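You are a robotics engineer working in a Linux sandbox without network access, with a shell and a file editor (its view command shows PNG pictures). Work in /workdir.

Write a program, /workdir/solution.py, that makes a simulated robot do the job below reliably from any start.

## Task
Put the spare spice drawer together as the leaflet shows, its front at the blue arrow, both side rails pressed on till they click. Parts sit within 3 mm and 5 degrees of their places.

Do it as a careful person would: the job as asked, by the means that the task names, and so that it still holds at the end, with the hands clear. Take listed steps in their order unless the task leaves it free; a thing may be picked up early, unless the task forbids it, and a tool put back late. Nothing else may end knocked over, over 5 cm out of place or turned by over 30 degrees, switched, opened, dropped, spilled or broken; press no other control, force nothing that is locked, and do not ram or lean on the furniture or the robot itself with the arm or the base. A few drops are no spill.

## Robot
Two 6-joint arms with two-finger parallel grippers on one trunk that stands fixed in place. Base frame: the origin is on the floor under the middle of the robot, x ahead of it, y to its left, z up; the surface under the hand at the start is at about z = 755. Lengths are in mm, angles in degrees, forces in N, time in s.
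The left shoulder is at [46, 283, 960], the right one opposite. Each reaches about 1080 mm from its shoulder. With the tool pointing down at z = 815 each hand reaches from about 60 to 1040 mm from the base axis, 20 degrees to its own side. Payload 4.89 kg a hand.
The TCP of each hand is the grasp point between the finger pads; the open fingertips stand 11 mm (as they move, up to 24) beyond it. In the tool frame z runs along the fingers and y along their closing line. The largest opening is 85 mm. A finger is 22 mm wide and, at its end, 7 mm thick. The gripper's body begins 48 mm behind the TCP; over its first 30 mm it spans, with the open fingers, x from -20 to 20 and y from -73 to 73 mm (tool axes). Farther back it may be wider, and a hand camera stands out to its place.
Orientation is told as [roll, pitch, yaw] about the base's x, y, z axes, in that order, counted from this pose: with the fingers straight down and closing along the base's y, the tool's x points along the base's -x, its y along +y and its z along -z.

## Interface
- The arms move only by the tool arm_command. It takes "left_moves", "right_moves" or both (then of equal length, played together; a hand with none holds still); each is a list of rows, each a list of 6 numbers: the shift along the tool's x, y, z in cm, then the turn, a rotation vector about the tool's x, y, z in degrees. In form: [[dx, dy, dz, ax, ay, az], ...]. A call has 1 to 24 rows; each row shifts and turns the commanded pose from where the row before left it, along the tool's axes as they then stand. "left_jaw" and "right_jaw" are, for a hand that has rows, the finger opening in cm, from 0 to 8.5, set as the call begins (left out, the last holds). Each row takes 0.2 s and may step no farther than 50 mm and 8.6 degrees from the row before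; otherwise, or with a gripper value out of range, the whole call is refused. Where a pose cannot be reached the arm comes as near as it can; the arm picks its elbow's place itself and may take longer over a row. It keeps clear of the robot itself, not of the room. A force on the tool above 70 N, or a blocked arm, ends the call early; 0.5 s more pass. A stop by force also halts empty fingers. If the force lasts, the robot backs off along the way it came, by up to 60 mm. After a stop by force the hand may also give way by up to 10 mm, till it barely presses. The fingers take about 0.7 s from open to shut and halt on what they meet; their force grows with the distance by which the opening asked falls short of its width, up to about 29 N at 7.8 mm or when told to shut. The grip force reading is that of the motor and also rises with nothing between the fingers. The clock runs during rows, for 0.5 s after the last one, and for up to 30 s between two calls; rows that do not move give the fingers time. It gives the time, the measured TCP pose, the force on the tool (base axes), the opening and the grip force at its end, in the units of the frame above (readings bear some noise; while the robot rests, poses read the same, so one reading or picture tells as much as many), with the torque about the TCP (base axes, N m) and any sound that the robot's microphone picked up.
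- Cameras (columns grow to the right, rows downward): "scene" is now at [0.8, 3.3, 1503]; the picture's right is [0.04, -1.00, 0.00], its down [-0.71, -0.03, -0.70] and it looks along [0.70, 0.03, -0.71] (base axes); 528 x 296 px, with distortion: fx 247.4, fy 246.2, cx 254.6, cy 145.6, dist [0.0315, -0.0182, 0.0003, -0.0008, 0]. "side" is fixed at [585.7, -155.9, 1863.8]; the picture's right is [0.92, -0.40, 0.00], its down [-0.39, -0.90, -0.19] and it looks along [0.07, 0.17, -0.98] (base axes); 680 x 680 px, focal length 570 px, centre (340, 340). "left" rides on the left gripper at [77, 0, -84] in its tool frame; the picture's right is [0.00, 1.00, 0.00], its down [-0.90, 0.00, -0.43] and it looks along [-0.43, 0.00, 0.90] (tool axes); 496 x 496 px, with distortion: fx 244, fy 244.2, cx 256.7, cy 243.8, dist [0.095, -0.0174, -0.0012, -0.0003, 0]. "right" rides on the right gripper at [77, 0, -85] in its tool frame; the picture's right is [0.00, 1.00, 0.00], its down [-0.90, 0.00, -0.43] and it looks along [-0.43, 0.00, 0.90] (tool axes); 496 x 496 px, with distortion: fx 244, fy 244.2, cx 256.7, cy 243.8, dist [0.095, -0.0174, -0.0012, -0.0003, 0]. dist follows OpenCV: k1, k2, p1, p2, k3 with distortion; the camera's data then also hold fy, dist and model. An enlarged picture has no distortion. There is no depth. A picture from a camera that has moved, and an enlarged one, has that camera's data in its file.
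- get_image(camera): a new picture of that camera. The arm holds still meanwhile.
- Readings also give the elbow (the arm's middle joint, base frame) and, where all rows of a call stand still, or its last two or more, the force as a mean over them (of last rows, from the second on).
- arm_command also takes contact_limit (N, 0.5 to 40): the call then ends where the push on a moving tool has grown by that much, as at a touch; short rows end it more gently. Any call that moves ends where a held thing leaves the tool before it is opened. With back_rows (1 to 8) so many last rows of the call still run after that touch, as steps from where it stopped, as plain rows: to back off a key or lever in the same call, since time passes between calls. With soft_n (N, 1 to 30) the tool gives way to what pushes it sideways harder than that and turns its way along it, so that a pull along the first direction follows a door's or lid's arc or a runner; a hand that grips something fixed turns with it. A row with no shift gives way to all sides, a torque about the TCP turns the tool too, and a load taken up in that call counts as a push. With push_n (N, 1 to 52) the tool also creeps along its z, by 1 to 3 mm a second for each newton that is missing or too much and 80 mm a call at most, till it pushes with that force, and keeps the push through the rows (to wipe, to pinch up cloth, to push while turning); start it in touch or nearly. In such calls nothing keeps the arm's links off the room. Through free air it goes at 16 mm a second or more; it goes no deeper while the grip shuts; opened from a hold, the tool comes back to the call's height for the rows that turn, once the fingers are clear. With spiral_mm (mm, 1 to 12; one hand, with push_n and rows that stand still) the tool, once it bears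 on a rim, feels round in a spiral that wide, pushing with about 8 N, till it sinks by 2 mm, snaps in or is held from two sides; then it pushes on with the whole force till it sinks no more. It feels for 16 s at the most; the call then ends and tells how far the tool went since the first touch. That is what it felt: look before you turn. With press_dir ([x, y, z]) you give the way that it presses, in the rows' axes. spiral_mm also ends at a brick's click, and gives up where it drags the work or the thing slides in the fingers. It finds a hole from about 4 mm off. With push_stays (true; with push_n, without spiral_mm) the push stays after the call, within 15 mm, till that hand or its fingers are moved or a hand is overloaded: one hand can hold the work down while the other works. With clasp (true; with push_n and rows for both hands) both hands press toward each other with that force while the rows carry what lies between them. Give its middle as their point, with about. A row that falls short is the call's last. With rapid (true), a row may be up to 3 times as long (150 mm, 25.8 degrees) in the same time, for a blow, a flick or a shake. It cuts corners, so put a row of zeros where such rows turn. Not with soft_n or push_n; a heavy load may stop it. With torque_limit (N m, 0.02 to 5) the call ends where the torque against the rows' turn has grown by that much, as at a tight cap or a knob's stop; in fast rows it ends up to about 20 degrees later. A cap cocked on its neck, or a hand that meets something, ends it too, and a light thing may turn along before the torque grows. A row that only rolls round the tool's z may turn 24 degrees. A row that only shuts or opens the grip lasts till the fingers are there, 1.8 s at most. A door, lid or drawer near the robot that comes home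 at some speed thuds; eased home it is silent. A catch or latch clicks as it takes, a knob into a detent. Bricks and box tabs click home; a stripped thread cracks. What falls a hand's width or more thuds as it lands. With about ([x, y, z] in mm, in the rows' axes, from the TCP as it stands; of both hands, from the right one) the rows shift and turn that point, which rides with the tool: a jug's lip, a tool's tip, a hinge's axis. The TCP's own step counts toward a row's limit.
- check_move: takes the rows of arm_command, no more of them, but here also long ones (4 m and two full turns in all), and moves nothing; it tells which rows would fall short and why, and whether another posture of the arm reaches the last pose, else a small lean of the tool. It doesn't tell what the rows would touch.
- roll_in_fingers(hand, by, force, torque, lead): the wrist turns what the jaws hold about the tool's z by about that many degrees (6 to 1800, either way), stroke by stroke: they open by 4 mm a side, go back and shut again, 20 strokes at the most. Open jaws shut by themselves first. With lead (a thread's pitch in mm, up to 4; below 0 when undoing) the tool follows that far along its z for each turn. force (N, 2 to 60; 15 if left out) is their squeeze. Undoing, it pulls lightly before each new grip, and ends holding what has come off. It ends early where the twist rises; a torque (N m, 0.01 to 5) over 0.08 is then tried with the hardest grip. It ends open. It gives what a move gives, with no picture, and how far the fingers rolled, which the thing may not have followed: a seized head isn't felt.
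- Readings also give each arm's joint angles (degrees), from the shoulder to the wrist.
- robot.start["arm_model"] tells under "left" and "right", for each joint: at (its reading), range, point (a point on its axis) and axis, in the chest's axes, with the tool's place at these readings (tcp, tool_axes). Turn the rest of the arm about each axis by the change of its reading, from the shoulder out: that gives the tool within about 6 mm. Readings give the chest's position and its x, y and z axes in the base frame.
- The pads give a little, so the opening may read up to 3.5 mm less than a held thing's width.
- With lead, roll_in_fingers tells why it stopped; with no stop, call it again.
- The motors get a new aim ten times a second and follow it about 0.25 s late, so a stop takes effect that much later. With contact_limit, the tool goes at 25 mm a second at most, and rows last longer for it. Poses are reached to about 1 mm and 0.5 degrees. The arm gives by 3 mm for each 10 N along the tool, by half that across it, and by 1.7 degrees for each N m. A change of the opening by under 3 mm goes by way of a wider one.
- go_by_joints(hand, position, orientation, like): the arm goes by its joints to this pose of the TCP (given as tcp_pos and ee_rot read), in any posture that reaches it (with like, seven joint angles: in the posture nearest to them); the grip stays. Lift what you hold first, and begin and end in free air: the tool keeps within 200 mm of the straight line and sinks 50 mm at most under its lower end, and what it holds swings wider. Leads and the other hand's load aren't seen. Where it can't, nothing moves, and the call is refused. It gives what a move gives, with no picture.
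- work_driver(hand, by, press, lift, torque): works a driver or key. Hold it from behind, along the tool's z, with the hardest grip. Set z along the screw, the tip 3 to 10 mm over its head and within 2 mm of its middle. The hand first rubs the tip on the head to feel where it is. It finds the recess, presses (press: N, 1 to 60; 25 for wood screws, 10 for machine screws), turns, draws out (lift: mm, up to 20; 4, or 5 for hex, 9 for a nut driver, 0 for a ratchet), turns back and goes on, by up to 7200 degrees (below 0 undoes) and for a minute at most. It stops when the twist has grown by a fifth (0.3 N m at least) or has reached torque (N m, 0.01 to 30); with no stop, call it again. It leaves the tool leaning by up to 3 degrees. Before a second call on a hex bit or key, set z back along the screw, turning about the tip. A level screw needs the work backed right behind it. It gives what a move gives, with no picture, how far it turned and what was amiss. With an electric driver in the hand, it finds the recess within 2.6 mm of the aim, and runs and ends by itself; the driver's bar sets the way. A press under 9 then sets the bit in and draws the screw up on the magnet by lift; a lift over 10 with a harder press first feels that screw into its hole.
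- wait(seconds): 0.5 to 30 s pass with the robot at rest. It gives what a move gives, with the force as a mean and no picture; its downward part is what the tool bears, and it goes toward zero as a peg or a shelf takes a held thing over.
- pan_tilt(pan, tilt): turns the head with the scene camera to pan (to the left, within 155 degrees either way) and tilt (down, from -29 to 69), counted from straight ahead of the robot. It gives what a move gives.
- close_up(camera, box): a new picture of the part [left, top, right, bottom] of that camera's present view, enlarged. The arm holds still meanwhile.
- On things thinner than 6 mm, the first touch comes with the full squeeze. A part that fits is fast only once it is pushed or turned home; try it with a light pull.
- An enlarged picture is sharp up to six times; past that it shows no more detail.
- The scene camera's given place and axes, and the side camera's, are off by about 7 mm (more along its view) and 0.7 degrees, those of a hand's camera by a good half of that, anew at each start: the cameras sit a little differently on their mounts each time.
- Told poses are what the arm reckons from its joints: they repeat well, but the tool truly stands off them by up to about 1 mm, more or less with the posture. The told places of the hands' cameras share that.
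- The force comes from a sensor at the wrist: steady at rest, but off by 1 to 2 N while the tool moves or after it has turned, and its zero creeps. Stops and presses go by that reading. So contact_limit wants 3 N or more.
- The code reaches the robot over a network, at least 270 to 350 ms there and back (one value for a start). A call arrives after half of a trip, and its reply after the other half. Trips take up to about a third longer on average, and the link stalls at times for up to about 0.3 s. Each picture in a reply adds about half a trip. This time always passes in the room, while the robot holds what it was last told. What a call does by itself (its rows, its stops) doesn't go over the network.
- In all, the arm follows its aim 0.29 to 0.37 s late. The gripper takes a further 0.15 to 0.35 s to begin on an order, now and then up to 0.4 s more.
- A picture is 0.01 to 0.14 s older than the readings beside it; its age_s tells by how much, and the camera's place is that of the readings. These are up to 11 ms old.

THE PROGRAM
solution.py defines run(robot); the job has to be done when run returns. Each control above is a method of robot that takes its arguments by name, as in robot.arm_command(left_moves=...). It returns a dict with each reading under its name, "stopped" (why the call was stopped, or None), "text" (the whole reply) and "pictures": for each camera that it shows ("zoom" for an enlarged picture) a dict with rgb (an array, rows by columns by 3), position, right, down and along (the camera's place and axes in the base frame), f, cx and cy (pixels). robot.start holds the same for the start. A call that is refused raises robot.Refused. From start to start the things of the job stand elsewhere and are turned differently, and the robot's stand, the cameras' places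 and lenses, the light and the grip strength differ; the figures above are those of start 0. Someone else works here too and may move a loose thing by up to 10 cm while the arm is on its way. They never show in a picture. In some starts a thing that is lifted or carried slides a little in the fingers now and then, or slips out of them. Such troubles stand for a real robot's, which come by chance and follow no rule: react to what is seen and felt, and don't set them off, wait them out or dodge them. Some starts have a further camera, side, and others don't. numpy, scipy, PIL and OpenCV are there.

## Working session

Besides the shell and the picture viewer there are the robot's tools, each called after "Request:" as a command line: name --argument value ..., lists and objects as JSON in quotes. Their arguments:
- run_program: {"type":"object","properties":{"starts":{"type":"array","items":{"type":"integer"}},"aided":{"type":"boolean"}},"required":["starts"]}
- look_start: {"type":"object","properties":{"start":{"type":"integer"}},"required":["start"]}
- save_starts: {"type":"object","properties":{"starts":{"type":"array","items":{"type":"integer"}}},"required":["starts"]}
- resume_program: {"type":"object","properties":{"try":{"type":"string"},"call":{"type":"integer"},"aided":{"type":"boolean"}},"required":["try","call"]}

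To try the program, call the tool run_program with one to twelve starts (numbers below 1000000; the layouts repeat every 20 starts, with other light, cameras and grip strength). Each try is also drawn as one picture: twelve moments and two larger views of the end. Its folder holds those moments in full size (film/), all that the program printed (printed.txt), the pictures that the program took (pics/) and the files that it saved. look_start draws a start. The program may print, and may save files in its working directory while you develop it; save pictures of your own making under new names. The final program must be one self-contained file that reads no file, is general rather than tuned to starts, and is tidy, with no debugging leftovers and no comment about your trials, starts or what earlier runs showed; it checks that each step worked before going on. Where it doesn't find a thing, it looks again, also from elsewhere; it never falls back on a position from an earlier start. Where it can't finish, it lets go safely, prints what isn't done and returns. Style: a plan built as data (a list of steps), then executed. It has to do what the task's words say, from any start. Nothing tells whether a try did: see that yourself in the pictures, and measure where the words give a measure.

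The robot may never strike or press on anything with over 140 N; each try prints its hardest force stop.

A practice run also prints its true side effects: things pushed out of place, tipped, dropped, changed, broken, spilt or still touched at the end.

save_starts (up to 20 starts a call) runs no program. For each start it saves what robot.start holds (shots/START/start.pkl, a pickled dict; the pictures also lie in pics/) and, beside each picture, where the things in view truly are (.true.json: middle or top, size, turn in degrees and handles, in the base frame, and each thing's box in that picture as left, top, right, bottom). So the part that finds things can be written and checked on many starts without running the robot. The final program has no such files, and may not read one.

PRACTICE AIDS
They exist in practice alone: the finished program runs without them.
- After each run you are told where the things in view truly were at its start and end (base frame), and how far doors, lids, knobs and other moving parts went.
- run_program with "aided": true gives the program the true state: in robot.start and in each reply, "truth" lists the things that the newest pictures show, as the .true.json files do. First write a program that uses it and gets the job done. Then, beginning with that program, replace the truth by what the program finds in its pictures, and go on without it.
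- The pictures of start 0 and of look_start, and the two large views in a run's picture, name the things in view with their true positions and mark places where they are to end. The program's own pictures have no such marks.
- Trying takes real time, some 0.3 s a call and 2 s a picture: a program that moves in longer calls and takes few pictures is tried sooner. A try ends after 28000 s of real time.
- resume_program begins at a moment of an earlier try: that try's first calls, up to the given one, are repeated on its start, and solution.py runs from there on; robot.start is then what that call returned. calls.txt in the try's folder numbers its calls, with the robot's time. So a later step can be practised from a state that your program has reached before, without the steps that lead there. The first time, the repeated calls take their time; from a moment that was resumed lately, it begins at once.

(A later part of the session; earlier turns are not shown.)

View /workdir/v/scenes.png

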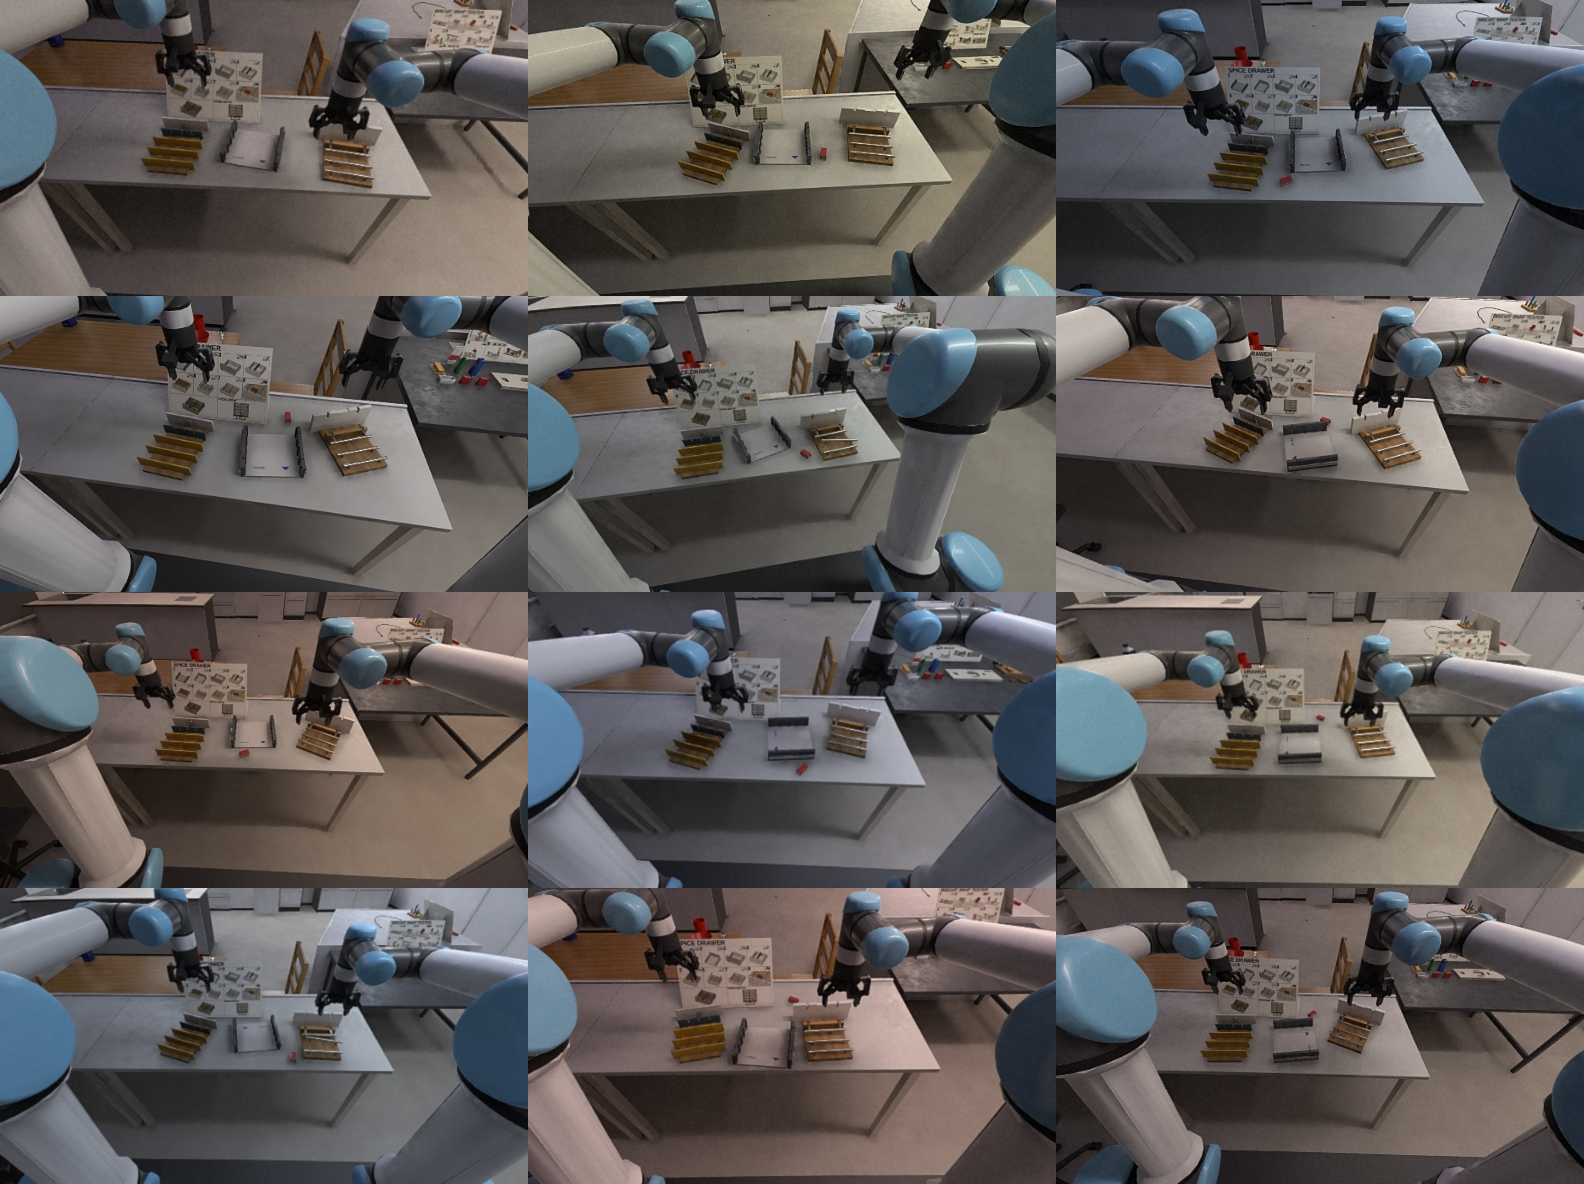

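```bash
cd /workdir; cat > show_truth.py <<'E'
import json,glob,pickle
for s in range(20):
    seen={}
    for f in sorted(glob.glob(f'shots/{s}/pics/*.true.json')):
        for t in json.load(open(f))['things']:
            seen[(t['name'],tuple(t['centre']))]=t
    d=pickle.load(open(f'shots/{s}/start.pkl','rb'))
    o=[]
    for k in sorted(seen):
        t=seen[k]
        if t['name'] in('drawer base','panel rack','fittings rack','label clip','side rail','leaflet'):
            o.append('%s(%d,%d%s|%d%s)'%(t['name'].split()[0][:3] if t['name']!='drawer base' else 'BASE',t['centre'][0],t['centre'][1],(',%d'%t['centre'][2] if t['name']=='side rail' and t['centre'][2]!=780 else ''),t['yaw'],' t%d'%t['tilt'] if t['tilt'] else ''))
    print(s,' '.join(o),'side' in d['pictures'], d['pictures']['left']['f'],d['pictures']['left']['rgb'].shape[:2],d['pictures']['scene']['f'],d['pictures']['scene']['rgb'].shape[:2])
E
python3 show_truth.py
cat > solution.py <<'E'
import numpy as np, pickle
from scipy.spatial.transform import Rotation as Rot
R0=np.diag([-1.,1,-1])
def rot_of(rpy): return Rot.from_euler('xyz',rpy,degrees=True).as_matrix()@R0
class A:
    def __init__(s,robot):
        s.r=robot; s.last=robot.start
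        s.p={h:np.array(robot.start[h+'_tcp_pos']) for h in('left','right')}
        s.R={h:rot_of(robot.start[h+'_ee_rot']) for h in('left','right')}
    def go(s,h,p,rpy,**kw):
        p=np.array(p,float);R=rot_of(rpy)
        rv=Rot.from_matrix(s.R[h].T@R).as_rotvec(degrees=True)
        n=int(max(1,np.ceil(np.linalg.norm(p-s.p[h])/45),np.ceil(np.linalg.norm(rv)/8)))
        rows=[];Rc=s.R[h]
        for i in range(n):
            rows.append(list(Rc.T@(p-s.p[h])/n/10)+list(rv/n)); Rc=Rc@Rot.from_rotvec(rv/n,degrees=True).as_matrix()
        for i in range(0,n,24):
            s.last=s.r.arm_command(**{h+'_moves':[[float(x) for x in r] for r in rows[i:i+24]]},**kw)
        s.p[h]=p;s.R[h]=R
        print(s.last['text'],list(s.last.keys()),list(s.last['pictures']))
def run(robot):
    a=A(robot)
    a.go('right',[500,-400,1100],[0,0,0])
    a.go('left',[700,224,1050],[0,-35,0])
    r=robot.get_image(camera='left')
    for box in([60,60,260,260],[240,60,440,260],[60,200,260,400],[240,200,440,400]):
        r=robot.close_up(camera='left',box=box)
        print(r['text'],{k:(v if k!='rgb' else v.shape) for k,v in r['pictures']['zoom'].items()})
    a.go('left',[500,550,1100],[0,0,0])
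    r=robot.get_image(camera='scene')
    for box in([160,45,270,125],[160,45,220,95],[210,45,270,95],[160,80,220,125],[210,80,270,125]):
        r=robot.close_up(camera='scene',box=box)
        print(r['text'],{k:(v if k!='rgb' else v.shape) for k,v in r['pictures']['zoom'].items()})
E
```

```text
0 BASE(709,33|-99) fit(685,-332|-99) lab(961,-261|-55) lea(970,224|-91) pan(698,337|-93) sid(572,-314|-9) sid(621,-322|-9) True 244.0 (496, 496) 247.4 (296, 528)
1 BASE(683,-29|-94) fit(699,-397|-102) lab(624,-191|167) lea(926,170|-90) pan(655,246|-112) sid(586,-373|-12) sid(635,-384|-12) True 244.0 (496, 496) 230.7 (296, 528)
2 BASE(701,0|-86) fit(771,-324|-73) lab(548,117|112) pan(648,300|-97) sid(661,-357|17) sid(709,-343|17) True 244.0 (496, 496) 234.1 (296, 528)
3 BASE(571,22|-83) fit(670,-266|-68) lab(777,-25|-173) lea(819,273|-89) pan(552,375|-96) sid(563,-309|22) sid(609,-290|22) True 244.0 (496, 496) 246.2 (296, 528)
4 BASE(719,-9|-72) fit(697,-349|-84) lab(600,-204|39) lea(964,193|-91) pan(689,275|-88) sid(582,-362|6) sid(632,-371,789|-8) True 244.0 (496, 496) 204.8 (296, 528)
5 BASE(712,112|-164) fit(794,-217|-64) lab(898,54|-113) sid(690,-268|26) sid(735,-246|26) True 244.0 (496, 496) 243.3 (296, 528)
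6 BASE(794,45|-87) fit(788,-309|-118) lab(648,82|115) lea(1025,303|-91) pan(729,390|-93) sid(686,-256|-28) sid(730,-279|-28) True 244.0 (496, 496) 202.7 (296, 528)
7 BASE(682,-9|-175) fit(745,-292|-105) lab(518,-64|135) lea(922,256|-91) pan(655,394|-106) sid(634,-262|-15) sid(682,-275|-15) True 244.0 (496, 496) 213.4 (296, 528)
8 BASE(747,59|-177) fit(817,-299|-81) lab(973,-50|60) lea(1014,255|-89) pan(731,350|-94) sid(704,-316|9) sid(753,-309|9) True 244.0 (496, 496) 207.5 (296, 528)
9 BASE(722,10|96) fit(710,-305|-93) lab(582,-167|172) lea(970,187|-89) pan(700,340|-109) sid(596,-299|-3) sid(664,-317,787|-13 t2) True 244.0 (496, 496) 201.0 (296, 528)
10 BASE(635,52|-96) fit(696,-189|-86) lab(916,-70|58) lea(971,238|-88) pan(701,325|-78) sid(581,-196|4) sid(631,-193|4) True 244.0 (496, 496) 244.5 (296, 528)
11 BASE(642,89|8) fit(741,-202|-115) lab(843,9|-41) lea(919,295|-93) pan(654,394|-88) sid(637,-153|-25) sid(682,-175|-25) True 244.0 (496, 496) 204.1 (296, 528)
12 BASE(724,22|-85) fit(778,-293|-85) lab(570,-33|-147) pan(700,356|-116) sid(663,-303|5) sid(713,-298|5) True 244.0 (496, 496) 244.9 (296, 528)
13 BASE(712,-13|21) fit(683,-318|-91) lab(904,-313|-8) pan(704,290|-108) sid(568,-315|-1) sid(618,-316|-1) True 244.0 (496, 496) 222.4 (296, 528)
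14 BASE(721,21|-107) fit(803,-264|-92) lab(573,-198|132) pan(721,338|-83) sid(688,-261|-2) sid(738,-263|-2) True 244.0 (496, 496) 230.0 (296, 528)
15 BASE(697,7|-96) fit(768,-294|-99) lab(559,-158|170) lea(926,230|-89) pan(656,266|-88) sid(654,-276|-9) sid(704,-284|-9) True 244.0 (496, 496) 228.3 (296, 528)
16 BASE(678,44|79) fit(685,-282|-90) lab(943,-273|65) pan(694,321|-98) sid(570,-281|0) sid(620,-282|0) True 244.0 (496, 496) 227.0 (296, 528)
17 BASE(676,-8|85) fit(750,-348|-74) lab(653,-183|38) lea(915,67|-86) pan(649,248|-90) sid(639,-381|16) sid(687,-367|16) True 244.0 (496, 496) 219.5 (296, 528)
18 BASE(724,-52|-93) fit(705,-370|-101) lab(575,-149|-128) pan(710,198|-89) sid(592,-348|-11) sid(641,-358|-11) True 244.0 (496, 496) 203.5 (296, 528)
19 BASE(563,57|-172) fit(562,-262|-86) lab(575,-124|-21) lea(820,255|-91) pan(552,386|-81) sid(447,-270|4) sid(497,-266|4) True 244.0 (496, 496) 197.5 (296, 528)
```

Request:
run_program --starts '[0]' --aided true

```text
start 0: the program ran to its end; ended at 12 s after 14 calls; force stops 0; side effects: none; picture: runs/002_start0/film.png
truly, at the start (base frame, mm): drawer base middle [709.0, 33.0, 784.0], turned -99.0 degrees; back panel middle [805.0, 331.0, 790.0], turned -93.0 degrees; drawer front middle [789.0, -348.0, 806.0], turned -99.0 degrees; lengthwise divider middle [753.0, 334.0, 784.0], turned -93.0 degrees; cross divider middle [698.0, 337.0, 784.0], turned -93.0 degrees; cross divider middle [643.0, 340.0, 784.0], turned -93.0 degrees; cross divider middle [588.0, 344.0, 784.0], turned -93.0 degrees; bar handle middle [699.0, -334.0, 793.0], turned -99.0 degrees; label clip middle [961.0, -261.0, 766.0], turned -55.0 degrees; side rail middle [572.0, -314.0, 780.0], turned -9.0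 degrees; side rail middle [621.0, -322.0, 780.0], turned -9.0 degrees; fittings rack middle [685.0, -332.0, 778.0], turned -99.0 degrees; panel rack middle [698.0, 337.0, 762.0], turned -93.0 degrees; leaflet middle [970.0, 224.0, 888.0], turned -91.0 degrees
truly, at the end (base frame, mm): drawer base middle [709.0, 33.0, 784.0], turned -99.0 degrees; back panel middle [805.0, 331.0, 790.0], turned -93.0 degrees; drawer front middle [789.0, -348.0, 806.0], turned -99.0 degrees; lengthwise divider middle [753.0, 334.0, 784.0], turned -93.0 degrees; cross divider middle [698.0, 337.0, 784.0], turned -93.0 degrees; cross divider middle [643.0, 340.0, 784.0], turned -93.0 degrees; cross divider middle [588.0, 344.0, 784.0], turned -93.0 degrees; bar handle middle [699.0, -334.0, 793.0], turned -99.0 degrees; label clip middle [961.0, -261.0, 766.0], turned -55.0 degrees; side rail middle [572.0, -314.0, 780.0], turned -9.0 degrees; side rail middle [621.0, -322.0, 780.0], turned -9.0 degrees; fittings rack middle [685.0, -332.0, 778.0], turned -99.0 degrees; panel rack middle [698.0, 337.0, 762.0], turned -93.0 degrees
.9, 385.1, 1382.0]
right_tcp_pos: [500.2, -399.9, 1100.4]
right_ee_rot: [0.0, -0.1, 0.0]
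right_force: [0.2, 0.2, 0.1]
right_wrist_torque: [-0.04, 0.03, -0.01]
right_width: 85.3
right_finger_force: 0.0
right_joint angles: [-15.1, -9.6, 0.0, 105.0, 95.4, 90.0, -15.1]
right_elbow: [-6.9, -395.0, 1379.1]
left joints allow a turn about the tool's z of: [140.0, -200.0]
chest position: [-0.2, 0.0, 960.0]
chest axes: [[1.0, 0.0001, 0.0001], [-0.0001, 1.0, 0.0], [-0.0001, 0.0, 1.0]]
head pan, tilt: [2.2, 45.2] ['stopped', 'text', 'time_s', 'left_tcp_pos', 'left_ee_rot', 'left_force', 'left_wrist_torque', 'left_width', 'left_finger_force', 'left_joint angles', 'left_elbow', 'right_tcp_pos', 'right_ee_rot', 'right_force', 'right_wrist_torque', 'right_width', 'right_finger_force', 'right_joint angles', 'right_elbow', "left joints allow a turn about the tool's z of", 'chest position', 'chest axes', 'head pan, tilt', 'truth', 'pictures'] []
3.70 times; it has an f, cx and cy of its own {'position': array([8.000e-01, 3.300e+00, 1.503e+03]), 'right': array([ 0.038 , -0.9993,  0.    ]), 'down': array([-0.7094, -0.027 , -0.7043]), 'along': array([ 0.7038,  0.0267, -0.7099]), 'f': 915.5, 'cx': 409.5, 'cy': 372.5, 'age_s': 0.123, 'rgb': (296, 528, 3)}
5.92 times; it has an f, cx and cy of its own {'position': array([8.000e-01, 3.300e+00, 1.503e+03]), 'right': array([ 0.038 , -0.9993,  0.    ]), 'down': array([-0.7094, -0.027 , -0.7043]), 'along': array([ 0.7038,  0.0267, -0.7099]), 'f': 1465.4, 'cx': 644.4, 'cy': 595.8, 'age_s': 0.121, 'rgb': (296, 528, 3)}
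5.93 times; it has an f, cx and cy of its own {'position': array([8.000e-01, 3.300e+00, 1.503e+03]), 'right': array([ 0.038 , -0.9993,  0.    ]), 'down': array([-0.7094, -0.027 , -0.7043]), 'along': array([ 0.7038,  0.0267, -0.7099]), 'f': 1467.9, 'cx': 350.3, 'cy': 597.3, 'age_s': 0.109, 'rgb': (296, 528, 3)}
6.56 times; it has an f, cx and cy of its own {'position': array([8.000e-01, 3.300e+00, 1.503e+03]), 'right': array([ 0.038 , -0.9993,  0.    ]), 'down': array([-0.7094, -0.027 , -0.7043]), 'along': array([ 0.7038,  0.0267, -0.7099]), 'f': 1623.4, 'cx': 685.9, 'cy': 431.6, 'age_s': 0.121, 'rgb': (296, 528, 3)}
6.56 times; it has an f, cx and cy of its own {'position': array([8.000e-01, 3.300e+00, 1.503e+03]), 'right': array([ 0.038 , -0.9993,  0.    ]), 'down': array([-0.7094, -0.027 , -0.7043]), 'along': array([ 0.7038,  0.0267, -0.7099]), 'f': 1623.4, 'cx': 359.4, 'cy': 431.6, 'age_s': 0.133, 'rgb': (296, 528, 3)}
```

```bash
cd /workdir; ls -R runs/002_start0; cat runs/002_start0/calls.txt | cut -c1-200; head -40 runs/002_start0/printed.txt | cut -c1-300; cat > mont.py <<'E'
import sys
from PIL import Image
def mont(files,out,cols,scale=1):
    ims=[Image.open(f).convert('RGB') for f in files]
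    w=max(i.width for i in ims);h=max(i.height for i in ims)
    W=Image.new('RGB',(w*cols,h*((len(ims)+cols-1)//cols)))
    for k,i in enumerate(ims): W.paste(i,((k%cols)*w,(k//cols)*h))
    if scale!=1: W=W.resize((int(W.width*scale),int(W.height*scale)),Image.LANCZOS)
    W.save(out)
if __name__=='__main__':
    mont(sys.argv[4:],sys.argv[1],int(sys.argv[2]),float(sys.argv[3]))
E
python3 mont.py v/a.png 3 1 $(ls runs/002_start0/pics/*.png | grep -v 000_ | head -6)
```

```text
runs/002_start0:
calls.txt
film
film.png
pics
printed.txt
solution.py

runs/002_start0/film:
00_0s.png
01_0s.png
02_5s.png
03_5s.png
04_5s.png
05_5s.png
06_10s.png
07_10s.png
08_10s.png
09_10s.png
10_12s.png
11_12s.png

runs/002_start0/pics:
000_left.json
000_left.png
000_right.json
000_right.png
000_scene.json
000_scene.png
000_side.json
000_side.png
003_left.json
003_left.png
004_zoom.json
004_zoom.png
005_zoom.json
005_zoom.png
007_zoom.json
007_zoom.png
008_zoom.json
008_zoom.png
010_scene.json
010_scene.png
011_zoom.json
011_zoom.png
012_zoom.json
012_zoom.png
013_zoom.json
013_zoom.png
014_zoom.json
014_zoom.png
015_zoom.json
015_zoom.png
1 1.9 s arm_command
2 3.9 s arm_command
3 4.3 s get_image
4 4.7 s close_up
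5 5.2 s close_up
6 5.6 s close_up
7 6.1 s close_up
8 9.2 s arm_command
9 9.6 s get_image
10 10.0 s close_up
11 10.5 s close_up
12 11.0 s close_up
13 11.5 s close_up
14 11.9 s close_up
time_s: 1.9
left_tcp_pos: [639.6, 227.2, 1097.1]
left_ee_rot: [0.0, 0.0, 0.0]
left_force: [-0.4, 0.0, -0.5]
left_wrist_torque: [0.0, -0.06, 0.02]
left_width: 85.3
left_finger_force: 0.1
left_joint angles: [5.7, 14.3, 0.0, 80.5, 94.8, 90.0, 5.7]
left_elbow: [164.0, 403.0, 1371.8]
right_tcp_pos: [499.6, -400.3, 1099.8]
right_ee_rot: [0.2, -0.2, 0.0]
right_force: [0.4, 0.3, -0.1]
right_wrist_torque: [-0.06, 0.07, -0.01]
right_width: 85.3
right_finger_force: 0.0
right_joint angles: [-15.3, -9.7, 0.0, 105.2, 95.6, 89.7, -15.3]
right_elbow: [-8.0, -394.1, 1378.8]
right joints allow a turn about the tool's z of: [190.0, -160.0]
chest position: [-0.2, 0.0, 960.0]
chest axes: [[1.0, -0.0001, 0.0], [0.0001, 1.0, 0.0], [0.0, 0.0, 1.0]]
head pan, tilt: [2.2, 45.2] ['stopped', 'text', 'time_s', 'left_tcp_pos', 'left_ee_rot', 'left_force', 'left_wrist_torque', 'left_width', 'left_finger_force', 'left_joint angles', 'left_elbow', 'right_tcp_pos', 'right_ee_rot', 'right_force', 'right_wrist_torque', 'right_width', 'right_finger_force',
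time_s: 3.9
left_tcp_pos: [700.2, 223.9, 1050.7]
left_ee_rot: [0.1, -35.0, 0.0]
left_force: [-1.5, 1.2, 1.3]
left_wrist_torque: [-0.18, -0.1, -0.08]
left_width: 85.3
left_finger_force: 0.1
left_joint angles: [7.0, 12.6, 0.0, 105.2, 152.6, 94.0, 5.7]
left_elbow: [151.1, 402.2, 1375.1]
right_tcp_pos: [500.0, -400.0, 1099.6]
right_ee_rot: [0.0, -0.1, 0.0]
right_force: [0.4, 0.3, 0.2]
right_wrist_torque: [-0.08, 0.08, 0.0]
right_width: 85.3
right_finger_force: 0.1
right_joint angles: [-15.1, -9.6, 0.0, 105.1, 95.5, 90.0, -15.1]
right_elbow: [-6.9, -395.0, 1379.1]
left joints allow a turn about the tool's z of: [180.0, -170.0]
chest position: [-0.2, 0.0, 960.0]
```

View /workdir/v/a.png

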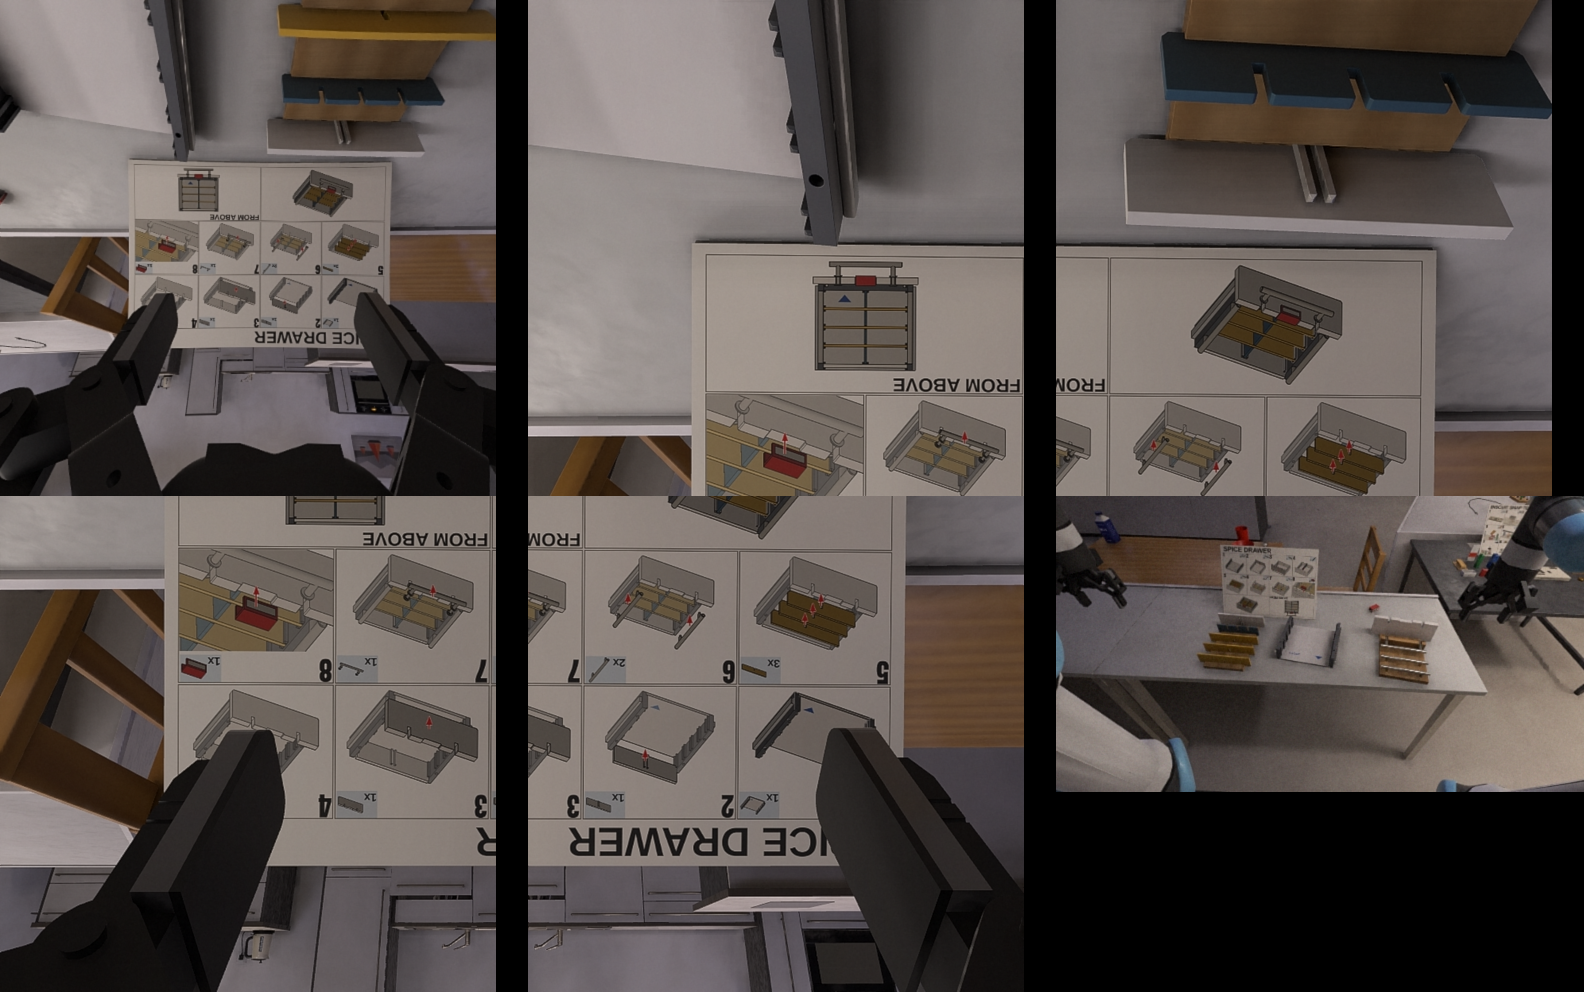

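```bash
cd /workdir; cat > explib.py <<'E'
import numpy as np, pickle, cv2
from scipy.spatial.transform import Rotation as Rot
from PIL import Image
R0=np.diag([-1.,1,-1])
def rot_of(rpy): return Rot.from_euler('xyz',rpy,degrees=True).as_matrix()@R0
def Rz(a): return Rot.from_euler('z',a,degrees=True).as_matrix()
def proj(c,P):
    d=np.atleast_2d(P)-c['position']; q=d@np.array([c['right'],c['down'],c['along']]).T
    x=q[:,0]/q[:,2];y=q[:,1]/q[:,2]
    if 'dist' in c:
        k1,k2,p1,p2,k3=c['dist'];r=x*x+y*y;g=1+k1*r+k2*r*r
        x,y=x*g+2*p1*x*y+p2*(r+2*x*x),y*g+p1*(r+2*y*y)+2*p2*x*y
    return np.c_[c['cx']+c['f']*x,c['cy']+c.get('fy',c['f'])*y],q[:,2]
class A:
    def __init__(s,robot):
        s.r=robot; s.last=robot.start;s.pics={}
        s.p={h:np.array(robot.start[h+'_tcp_pos']) for h in('left','right')}
        s.R={h:rot_of(robot.start[h+'_ee_rot']) for h in('left','right')}
    def go(s,h,p,rpy,**kw):
        p=np.array(p,float);R=rot_of(rpy) if np.ndim(rpy)==1 else rpy
        rv=Rot.from_matrix(s.R[h].T@R).as_rotvec(degrees=True)
        n=int(max(1,np.ceil(np.linalg.norm(p-s.p[h])/45),np.ceil(np.linalg.norm(rv)/8)))
        rows=[];Rc=s.R[h]
        for i in range(n):
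            rows.append(list(Rc.T@(p-s.p[h])/n/10)+list(rv/n)); Rc=Rc@Rot.from_rotvec(rv/n,degrees=True).as_matrix()
        rows+=[[0]*6]*3;n+=3
        for i in range(0,n,24):
            s.last=s.r.arm_command(**{h+'_moves':[[float(x) for x in r] for r in rows[i:i+24]]},**kw)
        s.p[h]=p;s.R[h]=R
        print(h,p.round(1),s.last[h+'_tcp_pos'],s.last[h+'_ee_rot'],s.last['stopped'])
    def shot(s,h,name):
        r=s.r.get_image(camera=h); s.c=r['pictures'][h]; s.keep(name,s.c); s.h=h
    def keep(s,name,c):
        s.pics[name]=c; Image.fromarray(c['rgb']).save('x_'+name+'.png')
    def zoom(s,name,P,size):
        uv,z=proj(s.c,np.array(P,float)); r=size/2*s.c['f']/z[0]; u,v=uv[0]
        H,W=s.c['rgb'].shape[:2]
        box=[int(max(0,u-r)),int(max(0,v-r)),int(min(W,u+r)),int(min(H,v+r))]
        try: s.keep(name,s.r.close_up(camera=s.h,box=box)['pictures']['zoom'])
        except s.r.Refused as e: print(name,box,e)
    def view(s,h,name,P,dist,az,el,off=12):
        """camera at dist from P, looking along azimuth az, el degrees down; P is off degrees above centre"""
        R=rot_of([0,-(90-25.5-el+off),az])
        d=np.array([np.cos(np.radians(az))*np.cos(np.radians(el)),np.sin(np.radians(az))*np.cos(np.radians(el)),-np.sin(np.radians(el))])
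        s.go(h,np.array(P)-d*dist-R@[77,0,-84.5],R); s.shot(h,name)
    def save(s): pickle.dump(s.pics,open('pics.pkl','wb'))
E
cat explib.py > solution.py; cat >> solution.py <<'E'
def run(robot):
    a=A(robot)
    a.go('right',[500,-450,1100],[0,0,0])
    L=np.array([940,224,888.])
    a.view('left','leaf',L,330,0,38,off=15)
    a.save()
E
```

```text
(no output)
```

Request:
run_program --starts '[0]' --aided true

```text
start 0: the program ran to its end; ended at 7 s after 3 calls; force stops 0; side effects: none; picture: runs/003_start0/film.png
truly, at the start (base frame, mm): drawer base middle [709.0, 33.0, 784.0], turned -99.0 degrees; back panel middle [805.0, 331.0, 790.0], turned -93.0 degrees; drawer front middle [789.0, -348.0, 806.0], turned -99.0 degrees; lengthwise divider middle [753.0, 334.0, 784.0], turned -93.0 degrees; cross divider middle [698.0, 337.0, 784.0], turned -93.0 degrees; cross divider middle [643.0, 340.0, 784.0], turned -93.0 degrees; cross divider middle [588.0, 344.0, 784.0], turned -93.0 degrees; bar handle middle [699.0, -334.0, 793.0], turned -99.0 degrees; label clip middle [961.0, -261.0, 766.0], turned -55.0 degrees; side rail middle [572.0, -314.0, 780.0], turned -9.0 degrees; side rail middle [621.0, -322.0, 780.0], turned -9.0 degrees; fittings rack middle [685.0, -332.0, 778.0], turned -99.0 degrees; panel rack middle [698.0, 337.0, 762.0], turned -93.0 degrees; leaflet middle [970.0, 224.0, 888.0], turned -91.0 degrees
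truly, at the end (base frame, mm): drawer base middle [709.0, 33.0, 784.0], turned -99.0 degrees; back panel middle [805.0, 331.0, 790.0], turned -93.0 degrees; drawer front middle [789.0, -348.0, 806.0], turned -99.0 degrees; lengthwise divider middle [753.0, 334.0, 784.0], turned -93.0 degrees; cross divider middle [698.0, 337.0, 784.0], turned -93.0 degrees; cross divider middle [643.0, 340.0, 784.0], turned -93.0 degrees; cross divider middle [588.0, 344.0, 784.0], turned -93.0 degrees; bar handle middle [699.0, -334.0, 793.0], turned -99.0 degrees; label clip middle [961.0, -261.0, 766.0], turned -55.0 degrees; side rail middle [572.0, -314.0, 780.0], turned -9.0 degrees; side rail middle [621.0, -322.0, 780.0], turned -9.0 degrees; leaflet middle [970.0, 224.0, 888.0], turned -91.0 degrees; panel rack middle [698.0, 337.0, 762.0], turned -93.0 degrees; fittings rack middle [685.0, -332.0, 778.0], turned -99.0 degrees
right [ 500. -450. 1100.] [499.7, -450.3, 1100.0] [0.0, -0.1, 0.0] None
left [ 793.6  224.  1078.9] [792.9, 223.8, 1079.1] [0.3, -41.4, -0.3] None
```

```bash
cd /workdir; ls runs/003_start0
```

```text
calls.txt
film
film.png
pics
pics.pkl
printed.txt
solution.py
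x_leaf.png
```

View /workdir/runs/003_start0/x_leaf.png

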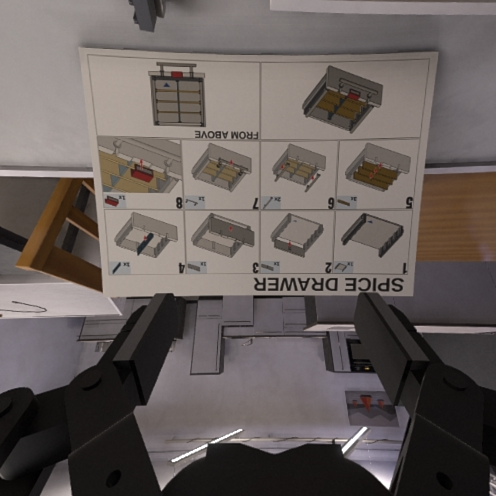

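```bash
cd /workdir; cat explib.py > solution.py; cat >> solution.py <<'E'
def run(robot):
    a=A(robot)
    a.go('right',[500,-450,1100],[0,0,0])
    L=np.array([940,224,888.])
    a.view('left','leaf',L,330,0,38,off=15)
    for n,(u,v) in zip('1 2 3 4 5 6 7 8 done above'.split(),[(374,240),(298,240),(222,240),(144,240),(378,174),(298,174),(222,174),(140,174),(340,98),(178,96)]):
        a.keep('L'+n,robot.close_up(camera='left',box=[u-41,v-41,u+41,v+41])['pictures']['zoom'])
    # panel rack
    def F(c,yaw): return lambda x,y,z: np.array(c)+Rz(yaw)@[x,y,z]
    P=F([698,337,755],-3)
    a.view('left','pr_top',P(0,0,40),300,-3,88,off=15)
    for i,x in enumerate([-110,55,110]): a.zoom('pr_top%d'%i,P(x,0,45),220)
    a.view('left','pr_obl',P(-110,0,30),260,-3,40,off=15)
    a.zoom('pr_obl0',P(-110,0,30),220);a.zoom('pr_obl0m',P(-110,0,30),90);a.zoom('pr_obl0e',P(-110,-70,30),90)
    a.view('left','pr_obl2',P(70,0,30),260,-3,50,off=15)
    a.zoom('pr_obl2a',P(80,0,30),220);a.zoom('pr_obl2m',P(80,0,30),100);a.zoom('pr_obl2e',P(80,-70,30),100)
    a.go('left',[500,500,1100],[0,0,0])
    B=F([709,33,755],-9)
    a.view('right','b_top',B(0,0,40),300,-9,90,off=15)
    a.zoom('b_topz',B(0,0,40),280)
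    for i,(x,y) in enumerate([(-60,100),(60,100),(-60,-100),(60,-100)]): a.zoom('b_top%d'%i,B(x,y,45),120)
    a.view('right','b_front',B(-80,0,30),280,-9,35,off=15)
    a.zoom('b_frontz',B(-80,0,30),280);a.zoom('b_frontl',B(-90,100,30),100);a.zoom('b_frontr',B(-90,-100,30),100)
    a.view('right','b_left',B(0,100,30),280,81,45,off=15)
    a.zoom('b_leftz',B(0,100,30),240)
    for i,x in enumerate([-70,0,70]): a.zoom('b_left%d'%i,B(x,100,30),100)
    Q=F([685,-332,755],-9)
    a.view('right','f_top',Q(0,0,40),300,-9,90,off=15)
    a.zoom('f_topz',Q(0,0,40),320)
    a.zoom('f_top0',Q(-90,0,40),200);a.zoom('f_top1',Q(15,0,40),200);a.zoom('f_top1e',Q(15,50,40),100)
    a.view('right','f_top2',Q(110,0,90),270,-9,90,off=15)
    a.zoom('f_top2z',Q(110,0,90),270);a.zoom('f_top2m',Q(110,0,90),130);a.zoom('f_top2e',Q(110,90,90),100)
    a.view('right','f_obl',Q(-110,0,30),260,-9,30,off=15)
    a.zoom('f_oblz',Q(-110,0,30),200);a.zoom('f_oble',Q(-110,60,30),90)
    a.view('right','f_obl2',Q(100,0,50),280,-9,45,off=15)
    a.zoom('f_obl2z',Q(100,0,50),270);a.zoom('f_obl2e',Q(100,80,50),120);a.zoom('f_obl2h',Q(15,50,40),100)
    a.view('right','f_side',Q(40,-60,40),280,81,35,off=15)
    a.zoom('f_sidez',Q(0,-60,40),320);a.zoom('f_side0',Q(-90,-70,30),110);a.zoom('f_side1',Q(15,-60,35),110);a.zoom('f_side2',Q(105,-100,45),130)
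    C=F([961,-261,755],-55)
    a.go('right',[750,-300,1050],[0,0,0])
    a.view('right','c_top',C(0,0,11),240,0,85,off=15);a.zoom('c_topz',C(0,0,11),80)
    a.view('right','c_a',C(0,0,11),260,-55,40,off=15);a.zoom('c_az',C(0,0,11),80)
    a.go('right',[850,-300,1050],[0,0,0])
    a.view('right','c_b',C(0,0,11),280,35,50,off=15);a.zoom('c_bz',C(0,0,11),80)
    a.view('right','c_c',C(0,0,11),280,110,50,off=15);a.zoom('c_cz',C(0,0,11),80)
    a.save()
E
```

```text
(no output)
```

Request:
run_program --starts '[0]' --aided true

```text
start 0: the program ran to its end; ended at 109 s after 87 calls; force stops 0; side effects: none; picture: runs/004_start0/film.png
truly, at the start (base frame, mm): drawer base middle [709.0, 33.0, 784.0], turned -99.0 degrees; back panel middle [805.0, 331.0, 790.0], turned -93.0 degrees; drawer front middle [789.0, -348.0, 806.0], turned -99.0 degrees; lengthwise divider middle [753.0, 334.0, 784.0], turned -93.0 degrees; cross divider middle [698.0, 337.0, 784.0], turned -93.0 degrees; cross divider middle [643.0, 340.0, 784.0], turned -93.0 degrees; cross divider middle [588.0, 344.0, 784.0], turned -93.0 degrees; bar handle middle [699.0, -334.0, 793.0], turned -99.0 degrees; label clip middle [961.0, -261.0, 766.0], turned -55.0 degrees; side rail middle [572.0, -314.0, 780.0], turned -9.0 degrees; side rail middle [621.0, -322.0, 780.0], turned -9.0 degrees; fittings rack middle [685.0, -332.0, 778.0], turned -99.0 degrees; panel rack middle [698.0, 337.0, 762.0], turned -93.0 degrees; leaflet middle [970.0, 224.0, 888.0], turned -91.0 degrees
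truly, at the end (base frame, mm): drawer base middle [709.0, 33.0, 784.0], turned -99.0 degrees; back panel middle [805.0, 331.0, 790.0], turned -93.0 degrees; drawer front middle [789.0, -348.0, 806.0], turned -99.0 degrees; lengthwise divider middle [753.0, 334.0, 784.0], turned -93.0 degrees; cross divider middle [698.0, 337.0, 784.0], turned -93.0 degrees; cross divider middle [643.0, 340.0, 784.0], turned -93.0 degrees; cross divider middle [588.0, 344.0, 784.0], turned -93.0 degrees; bar handle middle [699.0, -334.0, 793.0], turned -99.0 degrees; label clip middle [961.0, -261.0, 766.0], turned -55.0 degrees; side rail middle [572.0, -314.0, 780.0], turned -9.0 degrees; side rail middle [621.0, -322.0, 780.0], turned -9.0 degrees; fittings rack middle [685.0, -332.0, 778.0], turned -99.0 degrees; panel rack middle [698.0, 337.0, 762.0], turned -93.0 degrees
right [ 500. -450. 1100.] [499.8, -449.9, 1099.8] [0.0, -0.1, 0.0] None
left [ 793.6  224.  1078.9] [793.0, 223.3, 1079.2] [0.2, -41.5, -0.3] None
left [751.1 334.2 999.9] [751.6, 333.6, 1000.3] [-0.2, 8.5, -3.2] None
left [502.3 347.3 935.9] [502.5, 346.9, 935.6] [-0.2, -39.5, -3.0] None
left [709.5 336.4 948.5] [710.1, 336.1, 948.5] [0.1, -29.4, -3.1] None
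left [ 500.  500. 1100.] [500.0, 499.8, 1099.6] [-0.1, -0.3, 0.0] None
right [768.6  23.6 997.9] [768.6, 23.5, 997.9] [0.1, 10.4, -8.8] None
right [516.2  63.5 939.3] [515.9, 64.0, 939.4] [-0.2, -44.3, -9.1] None
right [711.1  46.2 957. ] [710.9, 46.1, 956.9] [0.3, -34.4, 80.9] None
right [ 744.6 -341.4  997.9] [744.6, -341.5, 997.5] [0.0, 10.4, -8.8] None
right [ 853.2 -358.6 1017.9] [853.5, -358.7, 1016.9] [0.0, 10.4, -8.8] None
right [ 466.8 -297.4  918.7] [466.6, -297.5, 918.5] [0.1, -49.2, -8.9] None
right [ 698.2 -334.1  977. ] [697.6, -334.4, 976.3] [0.2, -34.4, -9.2] None
right [ 697.1 -511.3  949.3] [696.7, -511.2, 948.2] [0.0, -44.5, 80.9] None
right [ 750. -300. 1050.] [749.1, -300.1, 1048.9] [0.0, -0.1, 0.1] None
right [1008.6 -261.   913.6] [922.8, -273.3, 955.1] [0.1, 3.5, 0.1] None
right [ 911.7 -190.5  916.9] [825.9, -203.3, 955.9] [2.3, -40.7, -56.5] None
right [ 850. -300. 1050.] [759.2, -313.3, 1085.9] [0.2, -2.0, -0.1] None
right [ 902.6 -301.9  944.9] [816.0, -314.5, 983.0] [-1.2, -30.9, 35.7] None
right [ 985.4 -328.1  944.9] [898.5, -340.9, 985.2] [-2.0, -28.9, 110.8] None
```

```bash
cd /workdir; cat > mont.py <<'E'
import sys
from PIL import Image, ImageDraw
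import numpy as np
def mont(files,out,cols,scale=1,rot=False,gain=1):
    ims=[Image.open(f).convert('RGB') for f in files]
    if rot: ims=[i.rotate(180) for i in ims]
    if gain!=1: ims=[Image.fromarray((255*(np.array(i)/255.)**(1/gain)).astype('uint8')) for i in ims]
    w=max(i.width for i in ims);h=max(i.height for i in ims)
    W=Image.new('RGB',(w*cols,h*((len(ims)+cols-1)//cols)))
    for k,i in enumerate(ims):
        ImageDraw.Draw(i).text((3,3),files[k].split('/')[-1],fill=(255,255,0))
        W.paste(i,((k%cols)*w,(k//cols)*h))
    if scale!=1: W=W.resize((int(W.width*scale),int(W.height*scale)),Image.LANCZOS)
    W.save(out)
if __name__=='__main__':
    # out cols scale rot gain dir names...
    mont([f'{sys.argv[6]}/x_{n}.png' for n in sys.argv[7:]],sys.argv[1],int(sys.argv[2]),float(sys.argv[3]),int(sys.argv[4]),float(sys.argv[5]))
E
python3 mont.py v/a.png 4 1 1 1.4 runs/004_start0 L1 L2 L3 L4 L5 L6 L7 L8;python3 mont.py v/b.png 2 1.6 1 1.4 runs/004_start0 Ldone Labove
```

```text
(no output)
```

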